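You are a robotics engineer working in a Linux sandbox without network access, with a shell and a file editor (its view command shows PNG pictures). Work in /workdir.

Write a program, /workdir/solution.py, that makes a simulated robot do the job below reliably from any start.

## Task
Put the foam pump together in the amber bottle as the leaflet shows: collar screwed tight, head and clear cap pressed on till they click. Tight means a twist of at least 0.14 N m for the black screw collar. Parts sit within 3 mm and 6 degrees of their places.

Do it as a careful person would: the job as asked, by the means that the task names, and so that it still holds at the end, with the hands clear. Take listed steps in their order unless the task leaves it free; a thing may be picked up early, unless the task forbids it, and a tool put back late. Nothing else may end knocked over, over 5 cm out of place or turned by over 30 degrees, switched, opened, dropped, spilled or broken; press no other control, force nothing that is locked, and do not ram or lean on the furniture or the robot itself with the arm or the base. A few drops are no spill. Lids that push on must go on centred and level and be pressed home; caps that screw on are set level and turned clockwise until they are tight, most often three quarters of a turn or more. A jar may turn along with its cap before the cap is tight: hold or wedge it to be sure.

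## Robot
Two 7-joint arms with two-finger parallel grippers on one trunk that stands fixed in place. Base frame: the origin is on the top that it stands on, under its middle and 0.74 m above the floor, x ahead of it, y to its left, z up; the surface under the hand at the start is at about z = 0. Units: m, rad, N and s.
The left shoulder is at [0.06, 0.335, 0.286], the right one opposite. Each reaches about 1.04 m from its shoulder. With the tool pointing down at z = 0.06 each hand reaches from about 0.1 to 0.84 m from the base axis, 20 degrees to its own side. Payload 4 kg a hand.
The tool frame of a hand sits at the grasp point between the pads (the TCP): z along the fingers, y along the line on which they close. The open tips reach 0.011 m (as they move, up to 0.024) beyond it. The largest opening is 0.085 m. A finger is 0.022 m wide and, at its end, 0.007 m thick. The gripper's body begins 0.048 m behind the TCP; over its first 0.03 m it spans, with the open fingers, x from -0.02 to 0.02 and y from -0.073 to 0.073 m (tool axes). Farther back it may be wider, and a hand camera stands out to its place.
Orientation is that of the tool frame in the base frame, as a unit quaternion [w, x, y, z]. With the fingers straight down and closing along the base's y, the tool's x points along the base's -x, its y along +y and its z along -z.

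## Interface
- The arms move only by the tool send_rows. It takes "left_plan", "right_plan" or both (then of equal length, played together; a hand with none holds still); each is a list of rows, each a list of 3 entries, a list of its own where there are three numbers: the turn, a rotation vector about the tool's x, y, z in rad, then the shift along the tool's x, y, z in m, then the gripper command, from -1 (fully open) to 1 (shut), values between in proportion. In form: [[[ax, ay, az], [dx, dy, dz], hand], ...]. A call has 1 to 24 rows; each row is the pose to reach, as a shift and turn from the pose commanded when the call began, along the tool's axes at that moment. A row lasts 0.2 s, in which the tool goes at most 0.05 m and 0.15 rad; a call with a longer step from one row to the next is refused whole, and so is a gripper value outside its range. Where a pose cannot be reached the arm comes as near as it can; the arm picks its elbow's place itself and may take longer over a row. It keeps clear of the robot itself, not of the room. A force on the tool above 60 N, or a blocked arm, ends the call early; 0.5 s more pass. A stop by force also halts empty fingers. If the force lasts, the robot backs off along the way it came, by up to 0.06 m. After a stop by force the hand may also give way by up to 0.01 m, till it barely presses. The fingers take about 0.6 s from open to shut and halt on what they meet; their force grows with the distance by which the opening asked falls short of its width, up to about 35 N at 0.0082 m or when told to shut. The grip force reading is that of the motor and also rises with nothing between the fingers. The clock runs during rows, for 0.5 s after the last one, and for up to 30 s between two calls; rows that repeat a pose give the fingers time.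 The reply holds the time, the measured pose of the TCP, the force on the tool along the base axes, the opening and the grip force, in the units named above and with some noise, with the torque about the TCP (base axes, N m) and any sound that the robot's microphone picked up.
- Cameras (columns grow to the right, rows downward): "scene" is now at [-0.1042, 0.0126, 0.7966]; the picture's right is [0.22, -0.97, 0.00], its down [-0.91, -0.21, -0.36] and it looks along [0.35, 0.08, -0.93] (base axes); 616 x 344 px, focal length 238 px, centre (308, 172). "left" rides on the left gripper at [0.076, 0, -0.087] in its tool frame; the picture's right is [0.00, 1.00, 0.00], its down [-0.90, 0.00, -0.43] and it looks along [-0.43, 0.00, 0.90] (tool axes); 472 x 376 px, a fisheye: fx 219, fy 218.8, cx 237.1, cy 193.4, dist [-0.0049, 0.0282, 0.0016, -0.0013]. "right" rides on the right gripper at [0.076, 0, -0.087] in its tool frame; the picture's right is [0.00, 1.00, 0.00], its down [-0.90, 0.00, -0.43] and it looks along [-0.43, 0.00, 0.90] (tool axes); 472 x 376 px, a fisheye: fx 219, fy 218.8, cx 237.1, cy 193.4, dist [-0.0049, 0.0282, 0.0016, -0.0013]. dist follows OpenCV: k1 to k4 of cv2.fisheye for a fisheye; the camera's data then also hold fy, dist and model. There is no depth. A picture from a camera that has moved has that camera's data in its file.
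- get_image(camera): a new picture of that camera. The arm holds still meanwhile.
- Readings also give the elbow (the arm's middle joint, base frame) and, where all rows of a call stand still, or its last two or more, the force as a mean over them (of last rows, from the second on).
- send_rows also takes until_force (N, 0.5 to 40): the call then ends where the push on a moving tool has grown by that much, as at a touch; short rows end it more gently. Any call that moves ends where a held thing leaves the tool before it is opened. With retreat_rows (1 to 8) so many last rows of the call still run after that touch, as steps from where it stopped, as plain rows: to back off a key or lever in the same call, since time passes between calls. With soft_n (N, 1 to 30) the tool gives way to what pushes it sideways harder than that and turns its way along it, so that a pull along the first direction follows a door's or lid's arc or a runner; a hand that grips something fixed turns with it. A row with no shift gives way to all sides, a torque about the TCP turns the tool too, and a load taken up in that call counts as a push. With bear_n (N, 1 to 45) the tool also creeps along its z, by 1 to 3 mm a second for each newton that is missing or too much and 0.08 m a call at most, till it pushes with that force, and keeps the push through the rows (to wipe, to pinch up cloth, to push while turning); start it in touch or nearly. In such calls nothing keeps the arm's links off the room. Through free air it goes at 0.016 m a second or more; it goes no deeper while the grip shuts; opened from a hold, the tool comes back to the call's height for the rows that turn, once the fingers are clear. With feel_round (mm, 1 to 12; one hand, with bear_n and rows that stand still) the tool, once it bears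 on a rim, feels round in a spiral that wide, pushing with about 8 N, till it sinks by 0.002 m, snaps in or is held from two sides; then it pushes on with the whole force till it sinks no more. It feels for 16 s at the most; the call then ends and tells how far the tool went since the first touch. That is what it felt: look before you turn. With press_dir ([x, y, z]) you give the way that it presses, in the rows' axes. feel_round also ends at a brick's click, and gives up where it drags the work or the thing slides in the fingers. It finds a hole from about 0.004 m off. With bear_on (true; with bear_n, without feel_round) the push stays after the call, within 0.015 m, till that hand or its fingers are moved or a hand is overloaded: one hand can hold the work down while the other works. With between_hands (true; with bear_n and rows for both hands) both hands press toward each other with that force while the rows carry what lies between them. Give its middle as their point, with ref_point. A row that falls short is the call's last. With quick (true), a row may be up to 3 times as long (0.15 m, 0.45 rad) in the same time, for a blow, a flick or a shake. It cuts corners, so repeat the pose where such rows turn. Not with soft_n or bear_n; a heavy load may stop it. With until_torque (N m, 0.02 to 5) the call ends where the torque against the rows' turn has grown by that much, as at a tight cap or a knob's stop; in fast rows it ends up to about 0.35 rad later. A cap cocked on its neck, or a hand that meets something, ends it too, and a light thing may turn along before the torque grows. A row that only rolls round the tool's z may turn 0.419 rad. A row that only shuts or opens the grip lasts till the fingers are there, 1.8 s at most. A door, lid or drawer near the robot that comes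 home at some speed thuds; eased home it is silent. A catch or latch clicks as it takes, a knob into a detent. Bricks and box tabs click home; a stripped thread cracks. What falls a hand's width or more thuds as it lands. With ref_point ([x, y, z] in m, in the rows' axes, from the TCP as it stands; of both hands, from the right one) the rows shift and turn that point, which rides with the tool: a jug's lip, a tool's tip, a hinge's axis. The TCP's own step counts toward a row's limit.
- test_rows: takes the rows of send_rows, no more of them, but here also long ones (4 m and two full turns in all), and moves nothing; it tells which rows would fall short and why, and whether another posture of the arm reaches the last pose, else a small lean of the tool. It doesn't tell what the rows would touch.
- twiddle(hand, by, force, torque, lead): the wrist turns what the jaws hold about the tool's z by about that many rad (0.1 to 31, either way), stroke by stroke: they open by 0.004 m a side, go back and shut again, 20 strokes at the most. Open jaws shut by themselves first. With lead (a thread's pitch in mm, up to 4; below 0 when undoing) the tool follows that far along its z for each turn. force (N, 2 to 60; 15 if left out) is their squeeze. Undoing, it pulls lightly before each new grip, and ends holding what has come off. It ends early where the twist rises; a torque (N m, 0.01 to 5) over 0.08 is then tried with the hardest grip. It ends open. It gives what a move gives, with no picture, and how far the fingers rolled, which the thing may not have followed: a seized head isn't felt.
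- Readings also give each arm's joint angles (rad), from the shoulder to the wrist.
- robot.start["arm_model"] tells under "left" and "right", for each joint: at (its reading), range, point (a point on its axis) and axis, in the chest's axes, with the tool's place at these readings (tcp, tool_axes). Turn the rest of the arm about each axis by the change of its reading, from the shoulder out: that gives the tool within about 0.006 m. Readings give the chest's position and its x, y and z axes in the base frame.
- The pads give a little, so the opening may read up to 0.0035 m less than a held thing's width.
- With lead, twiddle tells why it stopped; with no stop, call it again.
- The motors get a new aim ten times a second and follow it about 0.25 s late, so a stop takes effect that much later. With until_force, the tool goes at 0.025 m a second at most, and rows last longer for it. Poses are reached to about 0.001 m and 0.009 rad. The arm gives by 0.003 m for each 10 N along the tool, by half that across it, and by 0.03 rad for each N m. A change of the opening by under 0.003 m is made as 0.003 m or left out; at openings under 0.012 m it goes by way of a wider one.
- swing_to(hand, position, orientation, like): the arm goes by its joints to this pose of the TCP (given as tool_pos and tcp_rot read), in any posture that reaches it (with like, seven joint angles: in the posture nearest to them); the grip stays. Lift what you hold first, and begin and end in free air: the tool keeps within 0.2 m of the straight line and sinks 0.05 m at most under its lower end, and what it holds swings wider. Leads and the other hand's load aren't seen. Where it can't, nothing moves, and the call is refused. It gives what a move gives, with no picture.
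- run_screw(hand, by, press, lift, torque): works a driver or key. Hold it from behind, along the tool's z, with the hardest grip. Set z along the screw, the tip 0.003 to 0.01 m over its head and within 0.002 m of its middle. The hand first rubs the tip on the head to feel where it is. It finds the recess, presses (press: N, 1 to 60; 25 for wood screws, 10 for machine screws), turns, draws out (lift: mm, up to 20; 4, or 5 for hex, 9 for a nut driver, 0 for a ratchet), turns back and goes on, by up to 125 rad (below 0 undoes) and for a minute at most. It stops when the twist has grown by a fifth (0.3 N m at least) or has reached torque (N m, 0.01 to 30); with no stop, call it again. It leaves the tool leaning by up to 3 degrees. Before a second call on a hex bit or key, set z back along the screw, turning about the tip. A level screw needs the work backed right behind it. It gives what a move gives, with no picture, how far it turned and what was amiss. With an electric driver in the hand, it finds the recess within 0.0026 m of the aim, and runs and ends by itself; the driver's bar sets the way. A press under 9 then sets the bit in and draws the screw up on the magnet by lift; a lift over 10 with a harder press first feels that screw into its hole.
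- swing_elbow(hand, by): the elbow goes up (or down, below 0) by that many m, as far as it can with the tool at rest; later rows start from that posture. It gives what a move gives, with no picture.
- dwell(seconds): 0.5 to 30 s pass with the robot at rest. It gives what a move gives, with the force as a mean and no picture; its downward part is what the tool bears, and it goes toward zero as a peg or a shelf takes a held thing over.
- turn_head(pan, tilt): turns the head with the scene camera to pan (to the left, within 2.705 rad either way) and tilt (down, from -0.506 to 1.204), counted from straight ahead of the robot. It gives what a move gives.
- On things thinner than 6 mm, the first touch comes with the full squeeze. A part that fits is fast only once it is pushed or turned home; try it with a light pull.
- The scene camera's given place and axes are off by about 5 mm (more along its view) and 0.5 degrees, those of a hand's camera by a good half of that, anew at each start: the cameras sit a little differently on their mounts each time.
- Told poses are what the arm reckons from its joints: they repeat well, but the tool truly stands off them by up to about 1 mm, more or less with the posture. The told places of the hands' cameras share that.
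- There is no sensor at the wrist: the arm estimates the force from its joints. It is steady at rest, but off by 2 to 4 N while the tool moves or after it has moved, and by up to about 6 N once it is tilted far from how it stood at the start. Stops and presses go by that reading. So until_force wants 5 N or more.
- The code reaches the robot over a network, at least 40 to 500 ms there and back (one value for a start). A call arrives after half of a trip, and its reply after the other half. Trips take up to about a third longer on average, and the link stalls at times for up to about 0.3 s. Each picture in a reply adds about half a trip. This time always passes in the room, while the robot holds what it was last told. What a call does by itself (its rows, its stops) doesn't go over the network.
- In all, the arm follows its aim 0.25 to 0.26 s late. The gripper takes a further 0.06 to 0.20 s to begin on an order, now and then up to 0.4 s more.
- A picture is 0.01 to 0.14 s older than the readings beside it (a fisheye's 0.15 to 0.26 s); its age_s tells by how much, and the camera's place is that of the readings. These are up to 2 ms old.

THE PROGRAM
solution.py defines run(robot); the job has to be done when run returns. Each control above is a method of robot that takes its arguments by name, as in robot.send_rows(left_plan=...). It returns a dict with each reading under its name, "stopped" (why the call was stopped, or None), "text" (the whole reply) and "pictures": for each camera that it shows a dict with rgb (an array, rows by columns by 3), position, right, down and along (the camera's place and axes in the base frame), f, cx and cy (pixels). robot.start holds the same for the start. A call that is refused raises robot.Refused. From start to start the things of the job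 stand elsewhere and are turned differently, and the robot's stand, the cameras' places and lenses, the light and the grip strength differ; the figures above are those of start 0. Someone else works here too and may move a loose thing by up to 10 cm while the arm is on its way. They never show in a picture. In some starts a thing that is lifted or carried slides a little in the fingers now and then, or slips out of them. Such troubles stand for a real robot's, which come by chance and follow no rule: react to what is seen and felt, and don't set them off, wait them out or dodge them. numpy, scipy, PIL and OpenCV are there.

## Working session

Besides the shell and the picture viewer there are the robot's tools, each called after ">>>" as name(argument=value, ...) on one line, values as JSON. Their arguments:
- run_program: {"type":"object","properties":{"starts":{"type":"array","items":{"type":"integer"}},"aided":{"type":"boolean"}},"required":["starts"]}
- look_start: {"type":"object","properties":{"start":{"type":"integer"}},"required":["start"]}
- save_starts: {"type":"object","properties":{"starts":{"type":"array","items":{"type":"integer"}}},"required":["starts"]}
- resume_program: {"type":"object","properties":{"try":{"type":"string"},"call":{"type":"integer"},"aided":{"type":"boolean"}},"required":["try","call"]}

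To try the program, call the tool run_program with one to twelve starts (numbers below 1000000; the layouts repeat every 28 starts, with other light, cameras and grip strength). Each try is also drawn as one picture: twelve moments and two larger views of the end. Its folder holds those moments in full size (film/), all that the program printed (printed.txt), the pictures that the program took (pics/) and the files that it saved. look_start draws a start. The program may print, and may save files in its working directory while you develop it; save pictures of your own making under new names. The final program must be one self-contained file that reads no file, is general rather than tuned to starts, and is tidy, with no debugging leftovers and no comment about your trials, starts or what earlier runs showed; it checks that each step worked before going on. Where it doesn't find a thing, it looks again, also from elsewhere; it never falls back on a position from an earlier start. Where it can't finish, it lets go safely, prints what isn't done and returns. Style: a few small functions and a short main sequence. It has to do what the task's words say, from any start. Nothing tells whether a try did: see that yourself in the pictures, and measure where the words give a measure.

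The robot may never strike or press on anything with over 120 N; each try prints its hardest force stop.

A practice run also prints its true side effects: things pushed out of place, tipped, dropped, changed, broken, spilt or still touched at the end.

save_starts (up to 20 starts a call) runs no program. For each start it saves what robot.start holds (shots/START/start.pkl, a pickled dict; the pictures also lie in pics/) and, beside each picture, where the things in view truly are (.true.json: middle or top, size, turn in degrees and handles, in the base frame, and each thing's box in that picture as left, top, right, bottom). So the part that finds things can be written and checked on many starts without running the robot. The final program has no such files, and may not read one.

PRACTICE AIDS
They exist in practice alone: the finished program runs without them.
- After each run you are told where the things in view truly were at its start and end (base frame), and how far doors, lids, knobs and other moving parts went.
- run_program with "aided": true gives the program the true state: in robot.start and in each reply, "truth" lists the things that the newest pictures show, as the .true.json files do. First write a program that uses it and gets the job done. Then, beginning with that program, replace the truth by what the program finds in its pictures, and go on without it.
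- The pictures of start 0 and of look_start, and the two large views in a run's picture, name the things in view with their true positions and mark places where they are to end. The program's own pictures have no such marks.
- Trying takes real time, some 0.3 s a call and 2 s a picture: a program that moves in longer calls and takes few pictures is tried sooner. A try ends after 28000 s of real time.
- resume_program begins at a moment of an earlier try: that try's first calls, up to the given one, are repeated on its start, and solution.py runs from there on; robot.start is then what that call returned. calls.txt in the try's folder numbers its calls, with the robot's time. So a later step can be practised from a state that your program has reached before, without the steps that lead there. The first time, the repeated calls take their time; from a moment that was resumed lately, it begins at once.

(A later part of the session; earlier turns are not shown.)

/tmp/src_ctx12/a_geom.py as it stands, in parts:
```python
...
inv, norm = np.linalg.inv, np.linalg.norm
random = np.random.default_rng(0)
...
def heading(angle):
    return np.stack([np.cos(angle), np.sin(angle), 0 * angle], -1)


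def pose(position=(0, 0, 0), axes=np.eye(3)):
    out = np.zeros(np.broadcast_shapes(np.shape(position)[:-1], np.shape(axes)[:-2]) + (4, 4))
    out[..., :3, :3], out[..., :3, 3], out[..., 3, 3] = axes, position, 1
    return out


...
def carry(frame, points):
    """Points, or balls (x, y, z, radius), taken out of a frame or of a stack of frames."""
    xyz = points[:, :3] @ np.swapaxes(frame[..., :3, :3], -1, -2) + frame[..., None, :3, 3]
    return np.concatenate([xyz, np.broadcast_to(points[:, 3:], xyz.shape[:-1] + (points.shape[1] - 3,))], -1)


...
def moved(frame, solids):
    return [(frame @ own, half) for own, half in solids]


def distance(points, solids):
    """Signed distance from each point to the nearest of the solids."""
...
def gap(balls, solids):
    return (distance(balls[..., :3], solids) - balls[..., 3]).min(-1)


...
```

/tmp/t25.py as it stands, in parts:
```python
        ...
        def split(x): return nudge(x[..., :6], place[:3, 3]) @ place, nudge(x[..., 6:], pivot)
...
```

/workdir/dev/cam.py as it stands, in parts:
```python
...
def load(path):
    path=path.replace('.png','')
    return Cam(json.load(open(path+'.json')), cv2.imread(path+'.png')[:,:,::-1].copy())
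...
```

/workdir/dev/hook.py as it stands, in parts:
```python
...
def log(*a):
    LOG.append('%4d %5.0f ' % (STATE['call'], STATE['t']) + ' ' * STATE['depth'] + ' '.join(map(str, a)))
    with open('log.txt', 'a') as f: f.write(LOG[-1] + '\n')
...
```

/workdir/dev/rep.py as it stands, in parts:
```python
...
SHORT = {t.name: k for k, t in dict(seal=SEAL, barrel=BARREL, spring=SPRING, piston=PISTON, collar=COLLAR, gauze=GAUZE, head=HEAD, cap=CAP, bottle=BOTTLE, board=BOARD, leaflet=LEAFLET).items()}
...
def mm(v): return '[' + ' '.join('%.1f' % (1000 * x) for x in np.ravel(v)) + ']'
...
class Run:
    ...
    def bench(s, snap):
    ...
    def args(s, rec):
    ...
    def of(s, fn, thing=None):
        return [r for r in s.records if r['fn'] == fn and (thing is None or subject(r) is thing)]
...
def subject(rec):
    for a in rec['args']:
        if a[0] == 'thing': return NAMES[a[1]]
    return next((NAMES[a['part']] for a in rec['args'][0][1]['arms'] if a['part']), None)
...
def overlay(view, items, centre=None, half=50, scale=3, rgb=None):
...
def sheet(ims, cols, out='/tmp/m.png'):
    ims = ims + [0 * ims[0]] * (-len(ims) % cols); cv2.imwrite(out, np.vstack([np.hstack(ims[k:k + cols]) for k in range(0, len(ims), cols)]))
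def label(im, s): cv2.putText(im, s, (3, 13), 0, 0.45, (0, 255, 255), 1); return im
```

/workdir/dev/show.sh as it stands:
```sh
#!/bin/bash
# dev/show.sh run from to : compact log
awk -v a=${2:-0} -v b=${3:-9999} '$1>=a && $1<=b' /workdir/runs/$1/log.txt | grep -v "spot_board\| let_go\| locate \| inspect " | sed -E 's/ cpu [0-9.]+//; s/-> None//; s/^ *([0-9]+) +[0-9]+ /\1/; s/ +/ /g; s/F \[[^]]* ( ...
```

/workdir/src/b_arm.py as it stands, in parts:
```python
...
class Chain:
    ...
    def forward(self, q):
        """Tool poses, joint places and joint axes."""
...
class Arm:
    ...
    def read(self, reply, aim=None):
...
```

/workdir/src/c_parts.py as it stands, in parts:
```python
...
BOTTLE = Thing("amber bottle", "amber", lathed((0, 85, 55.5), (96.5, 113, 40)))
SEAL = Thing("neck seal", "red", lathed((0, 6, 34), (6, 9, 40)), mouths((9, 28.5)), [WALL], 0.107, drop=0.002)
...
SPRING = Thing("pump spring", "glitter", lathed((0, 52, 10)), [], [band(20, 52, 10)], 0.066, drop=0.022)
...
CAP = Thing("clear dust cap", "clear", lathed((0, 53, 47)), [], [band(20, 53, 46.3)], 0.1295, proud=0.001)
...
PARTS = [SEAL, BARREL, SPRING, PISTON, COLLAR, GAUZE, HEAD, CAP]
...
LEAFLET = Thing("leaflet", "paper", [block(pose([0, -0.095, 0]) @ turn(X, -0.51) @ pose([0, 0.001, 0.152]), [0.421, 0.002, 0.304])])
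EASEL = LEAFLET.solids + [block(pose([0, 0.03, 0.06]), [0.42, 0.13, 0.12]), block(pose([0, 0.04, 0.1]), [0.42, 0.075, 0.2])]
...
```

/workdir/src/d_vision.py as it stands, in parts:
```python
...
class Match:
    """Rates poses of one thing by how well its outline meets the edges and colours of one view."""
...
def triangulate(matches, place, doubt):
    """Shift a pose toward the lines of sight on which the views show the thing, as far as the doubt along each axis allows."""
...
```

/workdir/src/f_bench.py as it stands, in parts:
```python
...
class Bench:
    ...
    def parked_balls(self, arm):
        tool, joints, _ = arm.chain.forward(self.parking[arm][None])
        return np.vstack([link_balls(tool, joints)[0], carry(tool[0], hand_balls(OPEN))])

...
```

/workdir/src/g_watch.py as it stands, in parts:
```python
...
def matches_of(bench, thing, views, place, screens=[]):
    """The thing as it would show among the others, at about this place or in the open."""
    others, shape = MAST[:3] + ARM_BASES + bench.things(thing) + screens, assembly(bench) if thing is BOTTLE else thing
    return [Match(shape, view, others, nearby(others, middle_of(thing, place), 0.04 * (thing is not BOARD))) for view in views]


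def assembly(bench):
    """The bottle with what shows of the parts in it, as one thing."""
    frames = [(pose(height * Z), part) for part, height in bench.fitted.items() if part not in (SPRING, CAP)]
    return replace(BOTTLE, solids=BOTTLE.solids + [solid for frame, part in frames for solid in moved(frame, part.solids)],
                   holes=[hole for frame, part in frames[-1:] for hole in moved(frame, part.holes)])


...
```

View /workdir/runs/062_start37/film.png

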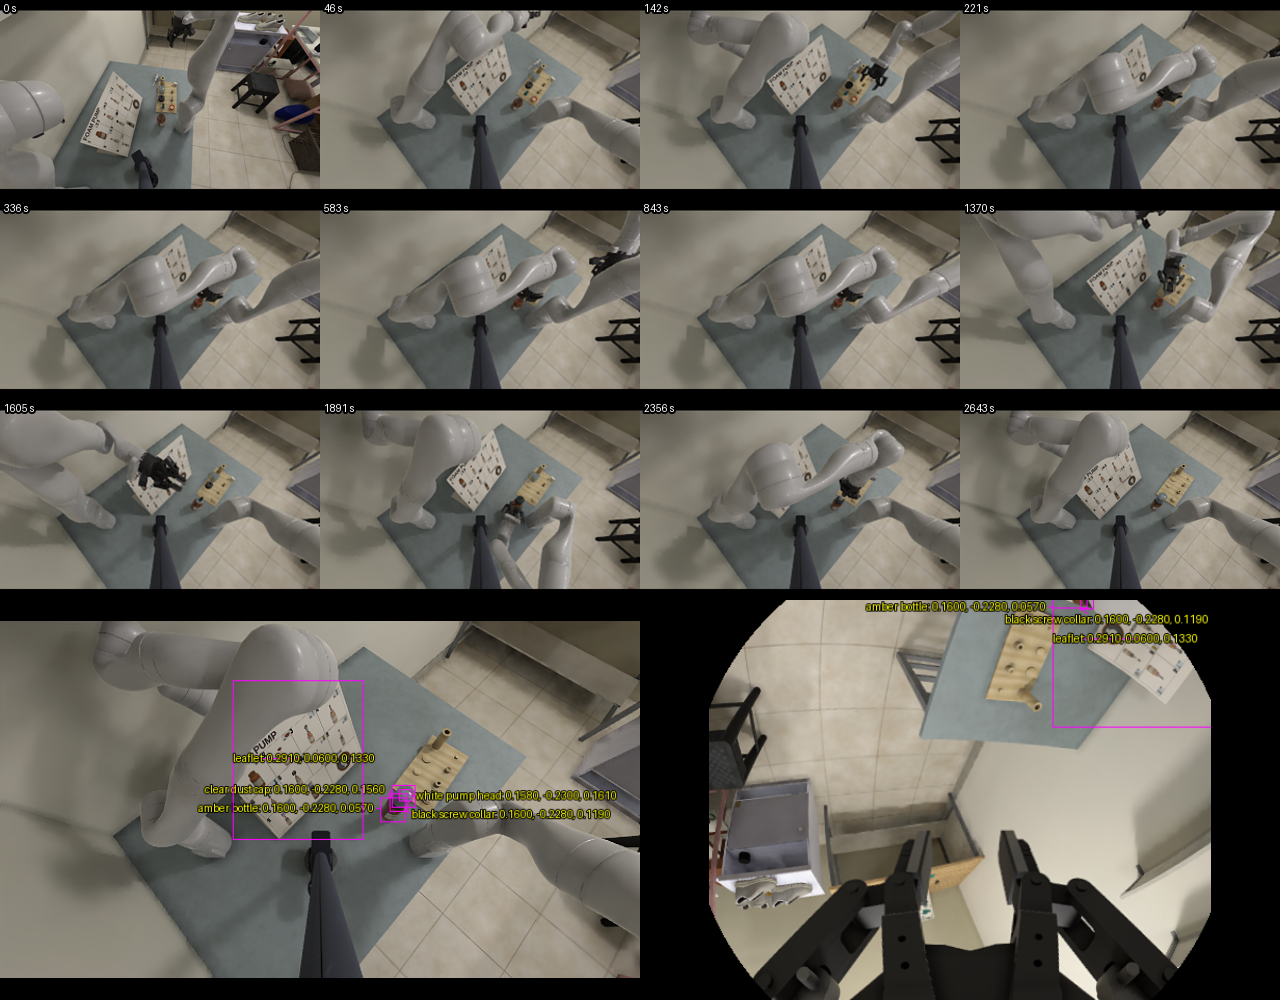

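```bash
cd /workdir && awk '$1>=404 && $1<=421' runs/059_start28/log.txt | cut -c1-220 | grep -v "0.813" | head -50; echo; awk '$1>=289 && $1<=297' runs/062_start37/log.txt | cut -c1-220;  sed -n 289,297p runs/062_start37/calls.txt; grep -c "astray" runs/062*/log.txt; grep "astray" runs/062*/log.txt | cut -c1-250
```

```text
 407  1072      TRUTH moved bottle [0.17, 0.18, 0.09] -> [0.201, 0.263, 0.31] tilt 12
 407  1072      TRUTH moved seal [0.171, 0.179, 0.145] -> [0.212, 0.259, 0.363] tilt 12
 407  1072      TRUTH moved barrel [0.17, 0.18, 0.102] -> [0.203, 0.262, 0.322] tilt 12
 407  1072      TRUTH moved piston [0.171, 0.18, 0.174] -> [0.218, 0.256, 0.392] tilt 16
 407  1072      TRUTH moved gauze [0.171, 0.179, 0.2] -> [0.224, 0.253, 0.416] tilt 16
 407  1072      TRUTH moved collar [0.171, 0.18, 0.153] -> [0.213, 0.258, 0.371] tilt 12
 408  1077      TRUTH moved bottle [0.201, 0.263, 0.31] -> [0.301, 0.128, 0.065] tilt 36
 408  1077      TRUTH moved seal [0.212, 0.259, 0.363] -> [0.269, 0.13, 0.11] tilt 36
 408  1077      TRUTH moved barrel [0.203, 0.262, 0.322] -> [0.294, 0.128, 0.075] tilt 36
 408  1077      TRUTH moved piston [0.218, 0.256, 0.392] -> [0.255, 0.131, 0.128] tilt 39
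 408  1077      TRUTH moved gauze [0.224, 0.253, 0.416] -> [0.238, 0.134, 0.148] tilt 46
 408  1077      TRUTH moved collar [0.213, 0.258, 0.371] -> [0.264, 0.13, 0.116] tilt 36
 408  1077      TRUTH moved leaflet [0.405, 0.17, 0.133] -> [0.439, 0.163, 0.133] tilt 0
 410  1083      TRUTH moved bottle [0.301, 0.128, 0.065] -> [0.302, 0.007, 0.122] tilt 57
 410  1083      TRUTH moved seal [0.269, 0.13, 0.11] -> [0.279, 0.047, 0.152] tilt 57
 410  1083      TRUTH moved barrel [0.294, 0.128, 0.075] -> [0.297, 0.016, 0.129] tilt 57
 411  1086      TRUTH moved bottle [0.302, 0.007, 0.122] -> [0.181, 0.037, 0.096] tilt 47
 411  1086      TRUTH moved seal [0.279, 0.047, 0.152] -> [0.167, 0.075, 0.134] tilt 47
 411  1086      TRUTH moved barrel [0.297, 0.016, 0.129] -> [0.178, 0.046, 0.105] tilt 47
 411  1086      TRUTH moved piston [0.269, 0.064, 0.164] -> [0.161, 0.092, 0.149] tilt 51
 411  1086      TRUTH moved gauze [0.258, 0.085, 0.176] -> [0.155, 0.112, 0.165] tilt 58
 411  1086      TRUTH moved collar [0.276, 0.053, 0.156] -> [0.165, 0.081, 0.139] tilt 47
 412  1086    spot_board  -> None q0.35/1115 [-2.7 -0.9] yaw -90.1 cpu 0.2
 412  1086    spot bottle -> False q0.00/0 [-14.4 146.0 -39.5] tilt 0/47 cpu 0.7
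 413  1089      TRUTH moved bottle [0.181, 0.037, 0.096] -> [0.314, 0.037, 0.079] tilt 46
 413  1089      TRUTH moved seal [0.167, 0.075, 0.134] -> [0.317, 0.077, 0.117] tilt 46
 413  1089      TRUTH moved barrel [0.178, 0.046, 0.105] -> [0.314, 0.046, 0.087] tilt 46
 413  1089      TRUTH moved piston [0.161, 0.092, 0.149] -> [0.318, 0.094, 0.133] tilt 50
 413  1089      TRUTH moved gauze [0.155, 0.112, 0.165] -> [0.32, 0.115, 0.149] tilt 57
 413  1089      TRUTH moved collar [0.165, 0.081, 0.139] -> [0.317, 0.083, 0.122] tilt 46
 414  1090      TRUTH moved bottle [0.314, 0.037, 0.079] -> [0.213, 0.077, 0.104] tilt 45
 414  1090      TRUTH moved seal [0.317, 0.077, 0.117] -> [0.22, 0.114, 0.143] tilt 45
 414  1090      TRUTH moved barrel [0.314, 0.046, 0.087] -> [0.214, 0.085, 0.113] tilt 45
 414  1090      TRUTH moved piston [0.318, 0.094, 0.133] -> [0.223, 0.131, 0.159] tilt 49
 414  1090      TRUTH moved gauze [0.32, 0.115, 0.149] -> [0.226, 0.151, 0.175] tilt 55
 414  1090      TRUTH moved collar [0.317, 0.083, 0.122] -> [0.221, 0.12, 0.148] tilt 45
 416  1094      TRUTH moved piston [0.223, 0.131, 0.159] -> [0.28, 0.215, 0.182] tilt 72
 416  1094      TRUTH moved gauze [0.226, 0.151, 0.175] -> [0.302, 0.228, 0.189] tilt 81
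 417  1094    spot bottle -> False q-0.01/1 [-50.4 5.0 -95.5] tilt 0/67 cpu 0.9
 418  1099      TRUTH moved bottle [0.217, 0.178, 0.152] -> [0.178, 0.179, 0.113] tilt 56
 418  1099      TRUTH moved seal [0.261, 0.204, 0.173] -> [0.196, 0.22, 0.144] tilt 56
 418  1099      TRUTH moved barrel [0.227, 0.184, 0.157] -> [0.182, 0.188, 0.12] tilt 56
 418  1099      TRUTH moved piston [0.28, 0.215, 0.181] -> [0.204, 0.239, 0.156] tilt 60
 418  1099      TRUTH moved gauze [0.302, 0.228, 0.189] -> [0.212, 0.261, 0.169] tilt 67
 418  1099      TRUTH moved collar [0.267, 0.208, 0.176] -> [0.199, 0.227, 0.148] tilt 56
 418  1099      SLID head [2.6 0.7 -2.1] up in tool [-0.073 -0.495 -0.866] tilt 68 w 0.0199 in swing_to
 420  1104      TRUTH moved bottle [0.178, 0.179, 0.113] -> [0.398, 0.215, 0.052] tilt 59
 420  1104      TRUTH moved seal [0.196, 0.22, 0.144] -> [0.36, 0.243, 0.08] tilt 59
 420  1104      TRUTH moved barrel [0.182, 0.188, 0.12] -> [0.389, 0.221, 0.058] tilt 59
 420  1104      TRUTH moved piston [0.204, 0.239, 0.156] -> [0.344, 0.254, 0.092] tilt 58

 289  1799     grip right [85.0] -> [85.3] gf 0.1 F [-2.3  0.8  2.1]
 290  1802  recover collar 
 290  1802   locate bottle 
 291  1805      TRUTH moved leaflet [0.319, -0.018, 0.133] -> [0.352, 0.003, 0.133] tilt 0
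 297  1819    spot_board  ->  q0.33/1761 [0.2 0.9] yaw -38.7 cpu 0.3
 297  1819    spot bottle -> True q0.18/1636 [0.8 0.3 -0.5] tilt 0/0 cpu 1.1
 297  1819   inspect collar 
289 1805.2 s swing_to
290 1811.8 s swing_to
291 1814.1 s swing_to
292 1815.7 s swing_to
293 1816.0 s get_image
294 1819.1 s swing_to
295 1819.3 s get_image
296 1823.3 s swing_to
297 1823.6 s get_image
runs/062_start28/log.txt:0
runs/062_start30/log.txt:2
runs/062_start31/log.txt:0
runs/062_start32/log.txt:2
runs/062_start33/log.txt:1
runs/062_start35/log.txt:1
runs/062_start36/log.txt:3
runs/062_start37/log.txt:4
runs/062_start30/log.txt:  73   273     swing astray left [-1.552 -0.941 -2.611  1.225 -0.524  1.094 -1.621] [-2.004 -0.298 -2.662  1.439 -0.502  1.199 -0.557] got [-1.899 -0.319 -2.51   1.431 -0.557  1.229 -0.518]
runs/062_start30/log.txt:  74   276     swing astray left [-1.899 -0.319 -2.51   1.431 -0.557  1.229 -0.518] [-2.093 -0.012 -2.564  1.715 -0.624  1.414 -0.971] got [-1.911 -0.019 -2.375  1.71  -0.634  1.421 -0.963]
runs/062_start32/log.txt: 335  1252      swing astray left [-1.911 -0.293 -1.922  2.334 -1.016  1.745 -2.035] [-1.68  -0.375 -1.608  2.331 -1.138  1.842 -2.243] got [-1.738 -0.262 -1.765  2.332 -1.136  1.7   -2.299]
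runs/062_start32/log.txt: 355  1313      swing astray left [-1.452 -0.288 -1.845  2.33  -1.049  1.714 -2.375] [-1.931 -0.483 -2.854  1.256 -0.244  1.239 -2.854] got [-1.841 -0.501 -2.697  1.251 -0.332  1.258 -2.798]
runs/062_start33/log.txt:  29    99    swing astray right [ 1.052  0.592  0.393  1.92   0.129  1.276 -1.864] [-0.701 -0.042  0.014  2.4   -0.378  1.115 -1.24 ] got [-0.49  -0.047  0.213  2.403 -0.368  1.11  -1.262]
runs/062_start35/log.txt: 130   399     swing astray left [ 0.522 -0.553 -0.307  2.149 -2.201 -1.541  2.042] [-0.011 -0.85   1.34   2.105 -0.684  1.583  2.688] got [ 0.028 -0.625  0.487  2.122 -1.548  0.232  2.412]
runs/062_start36/log.txt: 110   371      swing astray left [-0.457  0.278 -2.089  0.906 -0.08   1.812  0.805] [-0.558  0.647 -1.999  1.423 -0.757  1.739 -0.233] got [ 2.304 -0.456  1.218  1.477 -0.976  1.958 -0.047]
runs/062_start36/log.txt: 131   425     swing astray left [-0.918 -0.066 -1.785  1.487 -1.07   1.428  1.504] [-1.015  0.009 -1.973  1.38  -1.029  1.434  1.638] got [-0.845  0.002 -1.798  1.375 -1.037  1.438  1.642]
runs/062_start36/log.txt: 383  1206     swing astray left [ 0.808  0.106 -0.073  2.009  0.049  1.457  0.808] [ 0.239 -0.021  0.013  2.197 -0.422  1.366 -0.998] got [ 0.471 -0.03   0.241  2.204 -0.421  1.36  -1.005]
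runs/062_start37/log.txt:  10    44    swing astray left [-1.676 -0.808 -1.93   1.778 -0.4    0.339 -1.778] [-1.806 -0.549 -2.422  1.288 -1.02   0.021 -0.558] got [-1.794 -0.553 -2.405  1.285 -0.808  0.028 -0.778]
runs/062_start37/log.txt:  11    46    swing astray left [-1.794 -0.553 -2.405  1.285 -0.808  0.028 -0.778] [-1.941 -0.809 -2.567  1.324 -0.327  0.037 -0.589] got [-1.941 -0.81  -2.564  1.328 -0.494  0.035 -0.428]
runs/062_start37/log.txt:  80   496      swing astray right [-1.068  0.138 -0.681  0.878  0.407  1.747  1.742] [-1.075 -0.034 -0.416  0.859  0.183  1.697  1.773] got [-1.234 -0.031 -0.559  0.852  0.168  1.698  1.787]
runs/062_start37/log.txt: 115  1201      swing astray right [-1.138 -0.031  0.663  2.019  1.78   1.309  2.492] [-1.148 -0.024  0.295  1.907  1.721  1.481  2.569] got [-0.955 -0.03   0.482  1.913  1.728  1.491  2.566]
```

```bash
cd /workdir && dev/show.sh 062_start37 30 125 170; cat /tmp/t38.py | head -40
```

```text
31 straighten -> [0.2 1.0] left 4 [ 0.19 -0.09 -0.24] right 4 [-0.31 0.22 -0.13]
31 spot bottle -> True q0.31/1736 [0.6 0.8 -0.5] tilt 0/0
31 spot seal -> True q0.41/1464 [0.3 0.8 -0.5] tilt 0/0
31 spot gauze -> True q0.25/364 [0.1 1.5 -0.0] tilt 0/0
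31 spot collar -> True q0.27/3148 [-0.2 1.4 -0.5] tilt 0/0
31 spot piston -> True q0.39/1008 [0.4 1.3 0.0] tilt 0/0
31 spot barrel -> True q0.28/2103 [0.3 1.3 -0.1] tilt 81/81
31 spot head -> True q0.11/774 [2.5 -2.1 -3.8] tilt 90/90
31 spot cap -> True q0.21/1525 [-0.0 1.5 -0.5] tilt 0/0
31 spot spring -> True q0.26/419 [0.4 2.7 -0.0] tilt 0/0
31add seal 
36 spot seal -> True q0.55/562 [0.0 0.9 -0.5] tilt 0/0
36 pick seal left w10.0 g4.5 tilt -0 vert 0 h 17 op 5
37 grip left [20.0] -> [20.4] gf 0.2 Fz -0.2
45 confirm seal -> q0.56/284 [-1.2 -0.3 -0.5] tilt 0/0
47 move left touch 6.0 False at [218.1 -359.0 49.8] short [-0.2 0.6 7.1] Fz 0.7 w [20.4]
49 grip left [8.3] -> [9.9] gf 23.3 Fz -0.7
50 put left 
56 watchers left -> 
58 check_hold left -> q0.35/364 [0.3 0.3 1.2] tilt 0/0
58 confirm bottle -> q0.33/773 [-0.8 0.9 -0.5] tilt 0/0
60 move left touch 6.0 False at [154.9 -242.1 140.9] short [0.6 0.2 6.9] Fz 0.1 w [9.9]
63 check_hold left -> q0.33/360 [0.5 -0.2 0.4] tilt 0/3
63 confirm bottle -> q0.34/730 [-0.5 0.6 -0.5] tilt 0/0
65 move left touch 6.0 True at [155.4 -243.4 137.0] short [0.4 -0.6 2.5] Fz 4.3 w [9.9]
66 grip left [13.5] -> [13.3] gf 0.1 Fz 0.
67 move left touch 30 True at [155.4 -243.0 121.6] short [0.1 0.3 -0.1] Fz 0.9 w [13.3]
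68 grip left [20.0] -> [20.1] gf 0.0 Fz 0.9
75 TROUBLE no hand can get a sight of the place
75 recover seal 
80 swing astray right [-1.068 0.138 -0.681 0.878 0.407 1.747 1.742] [-1.075 -0.034 -0.416 0.859 0.183 1.697 1.773] got [-1.234 -0.031 -0.559 0.852 0.168 1.698 1.787]
92 refused swing_to it found no way there; nothing moved
95 refused swing_to it found no way there; nothing moved
115 swing astray right [-1.138 -0.031 0.663 2.019 1.78 1.309 2.492] [-1.148 -0.024 0.295 1.907 1.721 1.481 2.569] got [-0.955 -0.03 0.482 1.913 1.728 1.491 2.566]
124 spot bottle -> False q-0.15/75 [-0.5 0.6 -0.5] tilt 0/0
exec(open('/workdir/dev/rep.py').read())
def comps(b, arm, q):
    solids, other, hand = b.solids(), b.other(arm).balls(), arm.hand()
    tool, joints, _ = arm.chain.forward(q); links, hands = link_balls(tool, joints), carry(tool, hand); outer = np.concatenate([links[:, 10:], hands], 1)
    line = unit(joints[:, 5] - joints[:, 1]); upright = (unit(np.cross(line, joints[:, 3] - joints[:, 1])) * unit(np.cross(line, Z))).sum(1)
    return dict(mast=gap(links[:, 2:], MAST) - 0.012, base=gap(outer, ARM_BASES), own=apart(outer[:, 5:], links[:, :4]) - 0.032, other=apart(np.concatenate([links, hands], 1), other) - 0.017,
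        lroom=gap(links[:, 2:], b.room), lth=gap(links[:, 2:], b.things()), hroom=gap(hands, b.room), hth=gap(hands, b.things()), hmast=gap(hands, MAST), up=0.3 * (upright - 0.15), z=0.7 - tool[:, 2, 3])
if __name__ == '__main__':
  r = Run('062_start37')
  for rec in [x for x in r.records if 56 < x['call'] < 125][::2]:
    b = r.bench(rec['args'][0][1])
    for a in b.arms: print(rec['call'], rec['fn'], a.side, a.q, a.tool[:3, 3], {k: int(1000 * v[0]) for k, v in comps(b, a, a.q[None]).items() if v[0] < 0.04})
```

```bash
cd /workdir && python3 /tmp/t38.py; dev/show.sh 062_start37 124 160 170
```

```text
58 check_hold left [-1.497 -0.81  -2.562  1.182 -0.424  1.265 -0.864] [ 0.156 -0.242  0.168] {'mast': 15, 'base': 15, 'other': 13, 'hth': 7}
58 check_hold right [-1.143  1.196 -0.482  1.843 -0.077  1.504  2.552] [ 0.223 -0.369  0.117] {'other': 13}
63 check_hold left [-1.485 -0.838 -2.552  1.216 -0.454  1.215 -0.848] [ 0.154 -0.243  0.143] {'mast': 23, 'base': 12, 'other': 15, 'hth': -15}
63 check_hold right [-1.143  1.196 -0.482  1.843 -0.077  1.504  2.552] [ 0.223 -0.369  0.117] {'other': 16}
124 spot left [-1.868 -0.785 -1.033  2.33  -1.073  1.735 -2.59 ] [0.329 0.169 0.242] {}
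124 spot right [-2.787 -0.813  2.058  2.253  0.216  1.04   2.464] [ 0.034 -0.16   0.135] {}
124 spot bottle -> False q-0.15/75 [-0.5 0.6 -0.5] tilt 0/0
131 spot bottle -> False q0.06/8 [-0.5 0.6 -0.5] tilt 0/0
135 spot bottle -> True q0.27/380 [-0.6 -0.4 -0.5] tilt 0/0
140 spot bottle -> True q0.45/1340 [0.1 0.1 -0.5] tilt 0/0
145 confirm bottle -> q0.39/1479 [0.3 -0.1 -0.5] tilt 0/0
145 spot_fitted seal -> q0.59/678 [0.3 -0.4 -0.7] tilt 0/0 true [0.159, -0.229, 0.112]
145add barrel 
150 spot barrel -> True q0.43/845 [0.8 1.2 -0.0] tilt 81/81
150 pick barrel right w28.5 g2.3 tilt -90 vert 9 h124 op 9
151 grip right [46.5] -> [46.2] gf 0.0 Fz -1.1
153 confirm barrel -> q0.36/491 [1.0 0.8 -0.0] tilt 81/81
155 move right touch 6.0 True at [526.0 -452.5 35.0] short [0.4 0.1 -0.5] Fz -0.8 w [46.2]
156 grip right [25.5] -> [27.5] gf 16.9 Fz -0.7
157 put right 
```

```bash
cd /workdir && grep -h " twiddle {" runs/0{59,62}_*/log.txt | cut -c1-230; python3 - <<'E'
exec(open('/workdir/dev/rep.py').read())
import glob
for d in sorted(glob.glob('/workdir/runs/062_*')):
    r=Run(d)
    calls=[int(l.split()[0]) for l in open(d+'/log.txt') if ' twiddle {' in l]
    for c in calls[:1]:
        rec=[x for x in r.records if x['call']<c and x['fn']=='confirm'][-1]
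        b=r.bench(rec['args'][0][1])
        print(r.name,c,[(a.side,a.q.round(2),a.tool[:3,3].round(3), round(float(np.arctan2(a.tool[1,0],a.tool[0,0])),2)) for a in b.arms if a.tool[2,2]<-.99])
print(b.arms[0].chain.low,b.arms[0].chain.high)
E
```

```text
 224   679      twiddle {'stopped': 'the twist at the wrist rose to the torque asked for', 't': 679.4, 'fingers rolled': 13.265, 'strokes': 6} [0.1669, 0.1821, 0.1303] | ['fingers rolled: 13.265', 'strokes: 6', 'stopped: the twist
 198   636      twiddle {'stopped': 'the twist at the wrist rose to the torque asked for', 't': 636.5, 'fingers rolled': 13.265, 'strokes': 6} [0.1721, 0.1691, 0.1315] | ['fingers rolled: 13.265', 'strokes: 6', 'stopped: the twist
 431  1338      twiddle {'stopped': 'the twist at the wrist rose to the torque asked for', 't': 1338.5, 'fingers rolled': 12.479, 'strokes': 7} [0.1447, 0.1688, 0.1323] | ['fingers rolled: 12.479', 'strokes: 7', 'stopped: the twis
 252   737      twiddle {'stopped': 'the twist at the wrist rose to the torque asked for', 't': 736.8, 'fingers rolled': 13.265, 'strokes': 6} [0.1799, 0.175, 0.132] | ['fingers rolled: 13.265', 'strokes: 6', 'stopped: the twist a
 223   710      twiddle {'stopped': 'the twist at the wrist rose to the torque asked for', 't': 709.9, 'fingers rolled': 13.265, 'strokes': 6} [0.167, 0.183, 0.1305] | ['fingers rolled: 13.265', 'strokes: 6', 'stopped: the twist a
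 204   700      twiddle {'stopped': 'the twist at the wrist rose to the torque asked for', 't': 699.6, 'fingers rolled': 13.369, 'strokes': 7} [0.1423, 0.164, 0.1328] | ['fingers rolled: 13.369', 'strokes: 7', 'stopped: the twist 
 218   646      twiddle {'stopped': 'the twist at the wrist rose to the torque asked for', 't': 645.8, 'fingers rolled': 13.02, 'strokes': 7} [0.1794, 0.1395, 0.1316] | ['fingers rolled: 13.02', 'strokes: 7', 'stopped: the twist a
 234   861      twiddle {'stopped': None, 't': 860.6, 'fingers rolled': 12.741, 'strokes': 5} [0.1776, -0.2343, 0.1313] | ['fingers rolled: 12.741', 'strokes: 5']
 235   863      twiddle {'stopped': 'the wrist has no room to roll', 't': 863.0, 'fingers rolled': 0.0, 'strokes': 0} [0.1778, -0.2344, 0.1315] | ['fingers rolled: 0.0', 'strokes: 0', 'stopped: the wrist has no room to roll']
 361  1335      twiddle {'stopped': 'the twist at the wrist rose to the torque asked for', 't': 1335.3, 'fingers rolled': 0.559, 'strokes': 2} [0.1781, -0.2318, 0.1371] | ['fingers rolled: 0.559', 'strokes: 2', 'stopped: the twist
 217   680      twiddle {'stopped': 'the twist at the wrist rose to the torque asked for', 't': 679.8, 'fingers rolled': 13.265, 'strokes': 6} [0.1926, 0.1093, 0.1323] | ['fingers rolled: 13.265', 'strokes: 6', 'stopped: the twist
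 232   758      twiddle {'stopped': 'the twist at the wrist rose to the torque asked for', 't': 757.9, 'fingers rolled': 13.369, 'strokes': 7} [0.1577, 0.1817, 0.1333] | ['fingers rolled: 13.369', 'strokes: 7', 'stopped: the twist
 285  1792      twiddle {'stopped': None, 't': 1792.1, 'fingers rolled': 7.505, 'strokes': 7} [0.1602, -0.2287, 0.1333] | ['fingers rolled: 7.505', 'strokes: 7']
 286  1795      twiddle {'stopped': 'the wrist has no room to roll', 't': 1794.6, 'fingers rolled': 0.0, 'strokes': 0} [0.1601, -0.2286, 0.1335] | ['fingers rolled: 0.0', 'strokes: 0', 'stopped: the wrist has no room to roll']
 360  2124      twiddle {'stopped': 'the twist at the wrist rose to the torque asked for', 't': 2124.1, 'fingers rolled': 5.376, 'strokes': 7} [0.1603, -0.2273, 0.1355] | ['fingers rolled: 5.376', 'strokes: 7', 'stopped: the twist
062_start28 223 [('right', array([ 0.78,  1.02, -1.34,  1.39,  0.98,  1.48,  2.15]), array([0.169, 0.185, 0.177]), -2.07)]
062_start30 204 [('right', array([ 0.78,  0.97, -1.33,  1.48,  0.95,  1.43, -2.09]), array([0.142, 0.164, 0.178]), 0.05)]
062_start31 218 [('left', array([-0.34,  0.21, -1.48,  2.31,  0.28,  0.83,  2.75]), array([0.18 , 0.139, 0.178]), 2.2)]
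062_start32 234 [('left', array([-1.48, -0.82, -2.43,  1.18, -0.52,  1.31, -2.58]), array([ 0.177, -0.235,  0.178]), 1.59)]
062_start35 217 [('left', array([ 0.98,  0.07, -0.04,  2.27,  0.  ,  0.8 , -1.01]), array([0.192, 0.11 , 0.178]), -0.02)]
062_start36 232 [('right', array([ 0.79,  0.99, -1.31,  1.41,  0.95,  1.44, -2.02]), array([0.154, 0.181, 0.178]), 0.06)]
062_start37 285 [('left', array([-1.45, -0.79, -2.45,  1.23, -0.49,  1.29, -1.08]), array([ 0.159, -0.228,  0.178]), 0.05)]
[-3.054 -2.199 -3.054  0.035 -3.054 -2.042 -3.054] [3.054 0.    3.054 2.531 3.054 2.042 3.054]
```

```bash
cd /workdir && for r in runs/062_*; do echo $r; grep -E "(confirm|spot) bottle|^ *[0-9]+ +[0-9]+ add " $r/log.txt | sed -E 's/^ *([0-9]+) +[0-9]+ +add (\w+).*/\n\2:/; s/^ *([0-9]+) +[0-9]+ +(c|s)[a-z]+ bottle.*q([-0-9.]+)\/([0-9]+).*/ \1\2\3/' | tr -d '\n' | sed -E 's/(seal|barrel|spring|piston|collar|gauze|head|cap):/\n  \1:/g' | tail -5 | cut -c1-250; echo; done
```

```text
runs/062_start28
  spring: 129c0.24 141c0.42
  piston: 158c0.26 167c0.27
  collar: 187c0.27 203c0.24 212c0.16 220c0.19 238c0.24
  gauze: 261c0.26 273c0.22
  head: 292s0.20 311s0.17 329s0.22 354s0.23 373s0.27 430s0.22 456s0.16

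runs/062_start30
  piston: 139c0.24 148c0.24
  collar: 168c0.18 173c0.24 187c0.21 193c0.18 201c0.14 215c0.21
  gauze: 237c0.25 247c0.22
  head: 289c0.18 294c0.18 309c0.19 312c0.21 334c0.20
  cap: 351c0.21 361c0.13 365c0.10 372s0.07 377s0.10 381s0.08 387s0.11 393s0.07 397s0.11 407s0.04 412s0.16 417s0.05 425s0.00 429s-0.11 433s0.00 437s0.10 442c0.15 448c0.10 469c0.12

runs/062_start31
  piston: 146c0.25 157c0.21
  collar: 178c0.21 183c0.27 201c0.25 207c0.20 215c0.18 228c0.25
  gauze: 245c0.28 254c0.25
  head: 299c0.20 308c0.22 315c0.21 337c0.22
  cap: 357c0.22 368c0.15 371c0.14 388c0.15

runs/062_start32
  piston: 154c0.25 164c0.22
  collar: 191c0.22 210c0.24 223c0.20 231c0.21 248s0.12 253s0.14 257c0.24 261c0.08 265s0.14 269c0.19 273c0.07 277s0.10 281s0.13 285s0.12 289c0.16 293c0.08 298s0.10 306s0.13 316s0.12 320c0.18 325c0.10 335s0.24 343c0.17 349c0.14 358c0.18 378c0.24
  gauze: 398c0.24 409c0.23
  head: 446c0.18 457c0.21 461c0.19 489c0.20
  cap: 510c0.28 519c0.15 527c0.14 553c0.17

runs/062_start33
 30s0.25
  seal: 51c0.27 65c0.39
  barrel:  85   345   confirm bottle ->   [-0.5 -0.6 -0.5] tilt 0/0 cpu 0.0 94c0.24
  spring: 112c0.50 121c0.41
  piston: 129s0.23 137s0.27 145s0.34 153s0.28 161s0.30 169s0.27 177s0.25

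runs/062_start35
  piston: 154c0.25 165c0.20
  collar: 183c0.19 188c0.22 198c0.22 206c0.22 214c0.15 232c0.22
  gauze: 249c0.24 259c0.24
  head: 277c0.13 290c0.23 293c0.21 314c0.22
  cap: 332c0.18 344c0.12 347c0.12 365c0.14

runs/062_start36
  piston: 161c0.20 173c0.23
  collar: 199c0.24 204c0.26 217c0.20 221c0.21 229c0.16 252c0.23
  gauze: 271c0.24 280c0.21
  head: 298s0.20 316c0.19 327c0.20 330c0.16 350c0.21
  cap: 371c0.22 384c0.14 389c0.12 411c0.12

runs/062_start37
  piston: 222c0.36 231c0.23
  collar: 255c0.40 267c0.21 271c0.20 282c0.25 297s0.18 302c0.23 306c0.17 326s0.18 334c0.24 339s0.15 343c0.19 347c0.14 357c0.26 372c0.25
  gauze: 389c0.26 401c0.24
  head: 422c0.13 432c0.22 435c0.21 456c0.23
  cap: 482c0.23 487c0.31 498c0.12 505c0.15 526c0.18
```

```bash
cd /workdir && cat > /tmp/t50.py <<'E'
exec(open('/workdir/dev/rep.py').read())
ims=[]
for name,call in (('062_start30',365),('062_start30',372),('062_start30',407),('062_start32',261),('062_start32',277),('062_start35',277),('062_start36',411)):
    r=Run(name); rec=next(x for x in r.records if x['call']==call and x['fn'] in('confirm','spot') and subject(x) is BOTTLE)
    a=r.args(rec); b=a[0]; views=a[2]
    t=rec['truth'][BOTTLE.name]; pl=b.places[BOTTLE]
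    for v in views[:2]:
        ims.append(label(overlay(v,[(assembly(b),pl)],pl[:3,3]+.1*Z,half=80,scale=2),f'{name[-2:]} {call}'))
sheet(ims,4)
E
python3 /tmp/t50.py
```

```text
(no output)
```

View /tmp/m.png

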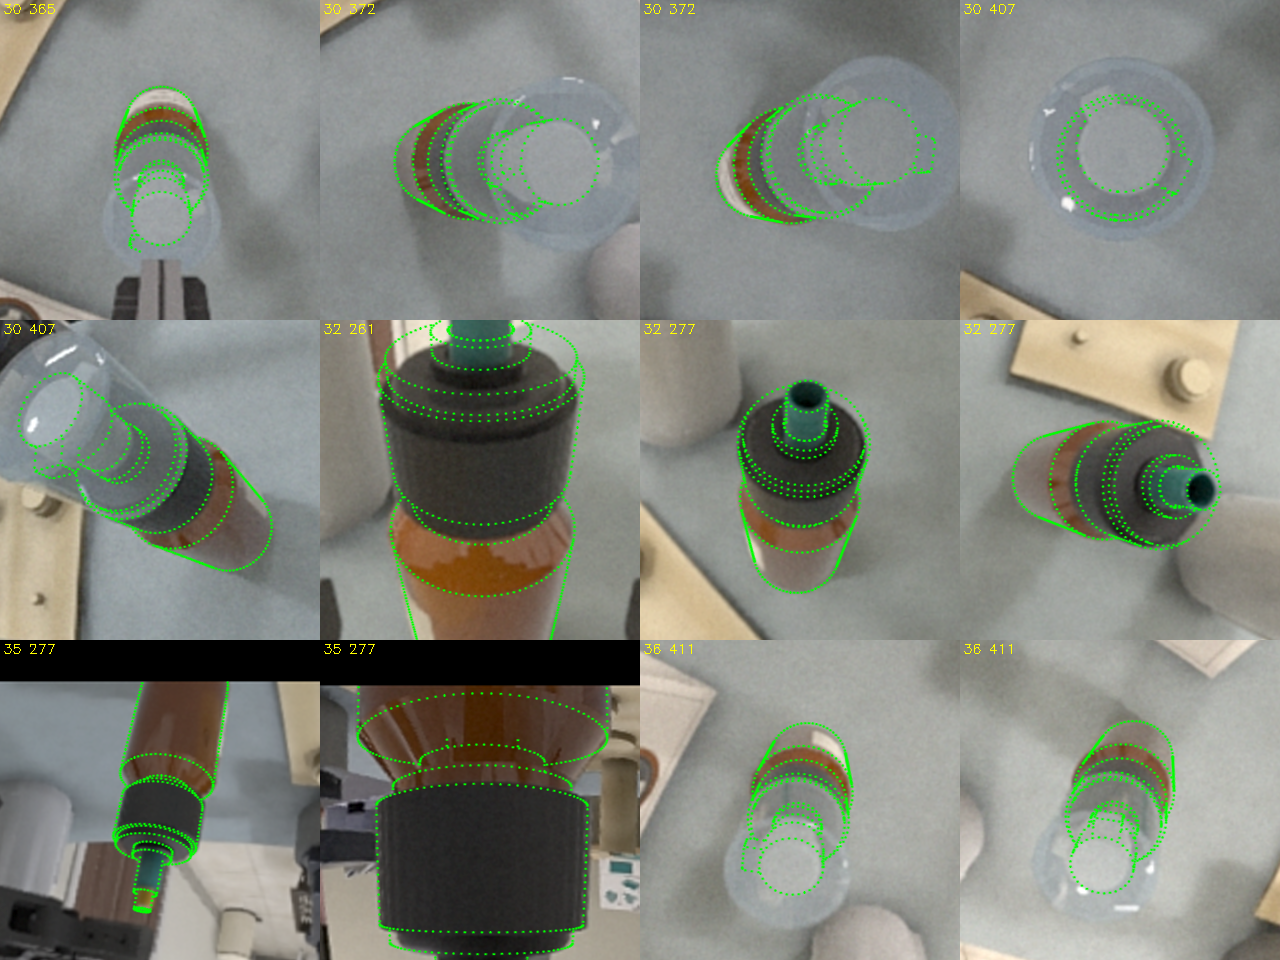

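```bash
cd /workdir && cat > /tmp/t51.py <<'E'
exec(open('/workdir/dev/rep.py').read())
import collections
def asm(skip):
    def assembly(bench):
        frames = [(pose(height * Z), part) for part, height in bench.fitted.items() if part not in skip]
        return replace(BOTTLE, solids=BOTTLE.solids + [solid for frame, part in frames for solid in moved(frame, part.solids)],
                   holes=[hole for frame, part in frames[-1:] for hole in moved(frame, part.holes)])
    return assembly
_outline=Match.outline
W=[1]
def outline(s,place,blur):
    p,l,b=_outline(s,place,blur)
    return p,l*np.where(b,1,W[0]),b
Match.outline=outline
res=collections.defaultdict(list)
for n in sys.argv[1:]:
    r=Run('062_start'+n)
    for rec in r.of('confirm',BOTTLE):
        a=r.args(rec); b,_,views=a[:3]; screens=a[3] if len(a)>3 else []
        if not b.fitted or BOTTLE.name not in rec['truth']: continue
        stage=SHORT[list(b.fitted)[-1].name]
        if stage in('seal','barrel','spring') : continue
        t=np.array(rec['truth'][BOTTLE.name]['centre'])
        for v,(skip,w) in dict(base=((SPRING,CAP),1),cap=((SPRING,),1),w5=((SPRING,),.5),w2=((SPRING,),.2)).items():
            assembly=asm(skip); W[0]=w; pl=b.places[BOTTLE]
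            f=triangulate(matches_of(b,BOTTLE,views,pl,screens),pl,[.002,.002,.001 if views[1:] else .0004])
            pl2=pose(0.025*heading(np.float64(random.uniform(0,7))))@pl
            g=triangulate(matches_of(b,BOTTLE,views,pl2,screens),pl2,[.002,.002,.001 if views[1:] else .0004])
            res[stage,v].append((f.quality,norm(f.place[:2,3]-t[:2])*1000,g.quality))
pickle.dump(dict(res),open(f'/tmp/r51_{sys.argv[1]}.pkl','wb'))
E
export OMP_NUM_THREADS=1; (python3 /tmp/t51.py 30 31 32 & python3 /tmp/t51.py 35 36 37 28; wait); python3 - <<'E'
import pickle,numpy as np,collections
res=collections.defaultdict(list)
for n in(30,35):
    for k,v in pickle.load(open(f'/tmp/r51_{n}.pkl','rb')).items(): res[k]+=v
for k,v in res.items():
    v=np.array(v); print(k,len(v),'q',np.percentile(v[:,0],[0,10,50]).round(2),'err',np.percentile(v[:,1],[50,90,100]).round(1),'absent',np.percentile(v[:,2],[50,100]).round(2))
E
```

```text
('piston', 'base') 18 q [0.19 0.19 0.24] err [0.9 1.6 2.2] absent [-0.05  0.08]
('piston', 'cap') 18 q [0.19 0.19 0.24] err [0.9 1.7 2.1] absent [-0.08  0.04]
('piston', 'w5') 18 q [0.2  0.21 0.25] err [0.8 1.2 2. ] absent [-0.06  0.09]
('piston', 'w2') 18 q [0.2  0.23 0.27] err [0.7 1.2 1.5] absent [-0.08  0.14]
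('collar', 'base') 52 q [0.07 0.14 0.21] err [0.9 1.9 4.8] absent [-0.06  0.19]
('collar', 'cap') 52 q [0.07 0.14 0.21] err [0.9 1.9 4.8] absent [-0.08  0.15]
('collar', 'w5') 52 q [0.1  0.16 0.25] err [0.9 2.2 4.9] absent [-0.06  0.17]
('collar', 'w2') 52 q [0.13 0.17 0.3 ] err [1.  2.4 5. ] absent [-0.06  0.34]
('gauze', 'base') 14 q [0.13 0.15 0.2 ] err [0.6 1.5 2.3] absent [-0.08  0.02]
('gauze', 'cap') 14 q [0.13 0.15 0.2 ] err [0.7 1.5 2.2] absent [-0.03  0.11]
('gauze', 'w5') 14 q [0.15 0.18 0.23] err [0.7 1.6 2.2] absent [-0.06  0.1 ]
('gauze', 'w2') 14 q [0.19 0.22 0.28] err [0.7 1.4 2.3] absent [-0.05  0.11]
('head', 'base') 25 q [0.16 0.19 0.21] err [0.7 2.  2.6] absent [-0.03  0.22]
('head', 'cap') 25 q [0.16 0.19 0.21] err [0.7 2.1 2.6] absent [-0.03  0.22]
('head', 'w5') 25 q [0.18 0.22 0.24] err [0.7 2.2 2.6] absent [-0.06  0.2 ]
('head', 'w2') 25 q [0.21 0.25 0.28] err [0.7 1.9 2.6] absent [-0.02  0.25]
('cap', 'base') 20 q [0.1  0.11 0.14] err [1.1 1.7 2. ] absent [-0.06  0.03]
('cap', 'cap') 20 q [0.23 0.24 0.28] err [0.8 1.6 2.4] absent [0.   0.24]
('cap', 'w5') 20 q [0.19 0.23 0.26] err [0.8 1.7 2.4] absent [-0.02  0.07]
('cap', 'w2') 20 q [0.16 0.22 0.24] err [0.8 1.7 2.4] absent [-0.01  0.24]
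```

```bash
cd /workdir && cat > /tmp/t52.py <<'E'
exec(open('/workdir/dev/rep.py').read())
for d in sorted(glob.glob('/workdir/runs/062_*')):
    r=Run(d); rec=r.of('add',SEAL)[0]; b=r.bench(rec['args'][0][1])
    t=rec['truth'][LEAFLET.name]; L=b.places[LEAFLET]
    sheet_=moved(L,LEAFLET.solids); easel=moved(L,EASEL)
    print(r.name,'leaflet err',mm(L[:2,3]-t['centre'][:2]),'yaw %.1f/%s'%(np.degrees(np.arctan2(L[1,0],L[0,0])),t['yaw']),t.get('size'),
      'parts',{SHORT[p.name]:int(1000*distance(carry(pl,p.skin),easel).min()) for p,pl in b.places.items() if p in PARTS+[BOTTLE] and distance(carry(pl,p.skin),easel).min()<.1})
    for a in b.arms:
        tool=a.chain.forward(b.parking[a][None])[0][0]; bl=b.parked_balls(a)
        print('    ',a.side,b.parking[a].round(2),tool[:3,3],'gap easel %.3f room %.3f minz %.2f'%(gap(bl,easel),gap(bl[2:],b.room),(bl[10:,2]-bl[10:,3]).min()))
E
python3 /tmp/t52.py
```

```text
062_start28 leaflet err [1.3 -0.4] yaw -98.8/-99.0 [0.42, 0.193, 0.265] parts {'collar': 71, 'piston': 73}
     left [ 0.86 -0.57  0.86  1.76  0.2   0.99  2.67] [0.443 0.438 0.486] gap easel 0.219 room 0.052 minz 0.45
     right [-1.29  0.69 -1.51  1.78  0.46  1.66  2.58] [ 0.301 -0.431  0.266] gap easel 0.331 room 0.106 minz 0.25
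062_start30 leaflet err [-0.5 0.8] yaw -81.6/-82.0 [0.42, 0.193, 0.265] parts {}
     left [ 0.8  -0.6  -1.29  1.48 -0.44  1.84  2.48] [-0.242  0.249  0.394] gap easel 0.293 room 0.045 minz 0.38
     right [-1.42  0.75 -1.85  1.8   0.95  1.48  2.52] [ 0.423 -0.498  0.307] gap easel 0.502 room 0.129 minz 0.29
062_start31 leaflet err [0.3 -0.5] yaw -70.6/-71.0 [0.42, 0.193, 0.265] parts {}
     left [-0.91  0.49  0.09  1.93  0.38  1.61  2.49] [0.064 0.547 0.244] gap easel 0.214 room 0.051 minz 0.20
     right [-1.46  0.88 -1.83  1.64  0.69  1.6   2.26] [ 0.394 -0.487  0.309] gap easel 0.472 room 0.107 minz 0.29
062_start32 leaflet err [-1.7 -11.3] yaw -40.2/-40.0 [0.42, 0.193, 0.265] parts {}
     left [-1.4  -0.33 -1.76  2.33 -1.05  1.77 -2.35] [0.024 0.016 0.322] gap easel 0.036 room 0.037 minz 0.27
     right [-2.13  1.12  1.39  1.97  0.05  1.49 -2.34] [-0.121 -0.238  0.259] gap easel 0.334 room 0.108 minz 0.23
062_start33 leaflet err [2.3 -0.9] yaw -50.0/-49.0 [0.42, 0.193, 0.265] parts {}
     left [-1.96 -0.7  -1.16  2.33 -1.23  1.84 -2.33] [0.357 0.13  0.284] gap easel 0.043 room 0.049 minz 0.24
     right [ 0.28 -0.75  1.31  1.77  0.71  1.54 -2.5 ] [-0.012 -0.687  0.302] gap easel 0.366 room 0.144 minz 0.29
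062_start35 leaflet err [-0.1 0.5] yaw -96.4/-97.0 [0.42, 0.193, 0.265] parts {'bottle': 68}
     left [ 0.13 -0.96  1.37  1.81 -0.23  1.24  2.47] [0.149 0.644 0.431] gap easel 0.294 room 0.048 minz 0.38
     right [-1.02  0.86 -1.53  1.71  0.74  1.84  2.44] [ 0.346 -0.456  0.249] gap easel 0.446 room 0.085 minz 0.23
062_start36 leaflet err [0.2 0.0] yaw -108.1/-108.0 [0.42, 0.193, 0.265] parts {'bottle': 55, 'piston': 36}
     left [-1.23  0.46 -0.89  1.69 -0.08  1.68  2.42] [0.298 0.403 0.307] gap easel 0.107 room 0.047 minz 0.29
     right [-1.36  0.79 -1.54  1.73  0.67  1.28  2.52] [ 0.441 -0.47   0.244] gap easel 0.468 room 0.106 minz 0.22
062_start37 leaflet err [-3.3 -3.3] yaw -42.8/-43.0 [0.42, 0.193, 0.265] parts {}
     left [-1.89 -0.8  -1.03  2.33 -1.07  1.76 -2.58] [0.329 0.17  0.242] gap easel 0.061 room 0.067 minz 0.21
     right [ 0.28 -0.76  1.31  1.21  0.13  1.84 -2.57] [ 0.044 -0.676  0.49 ] gap easel 0.344 room 0.078 minz 0.46
```

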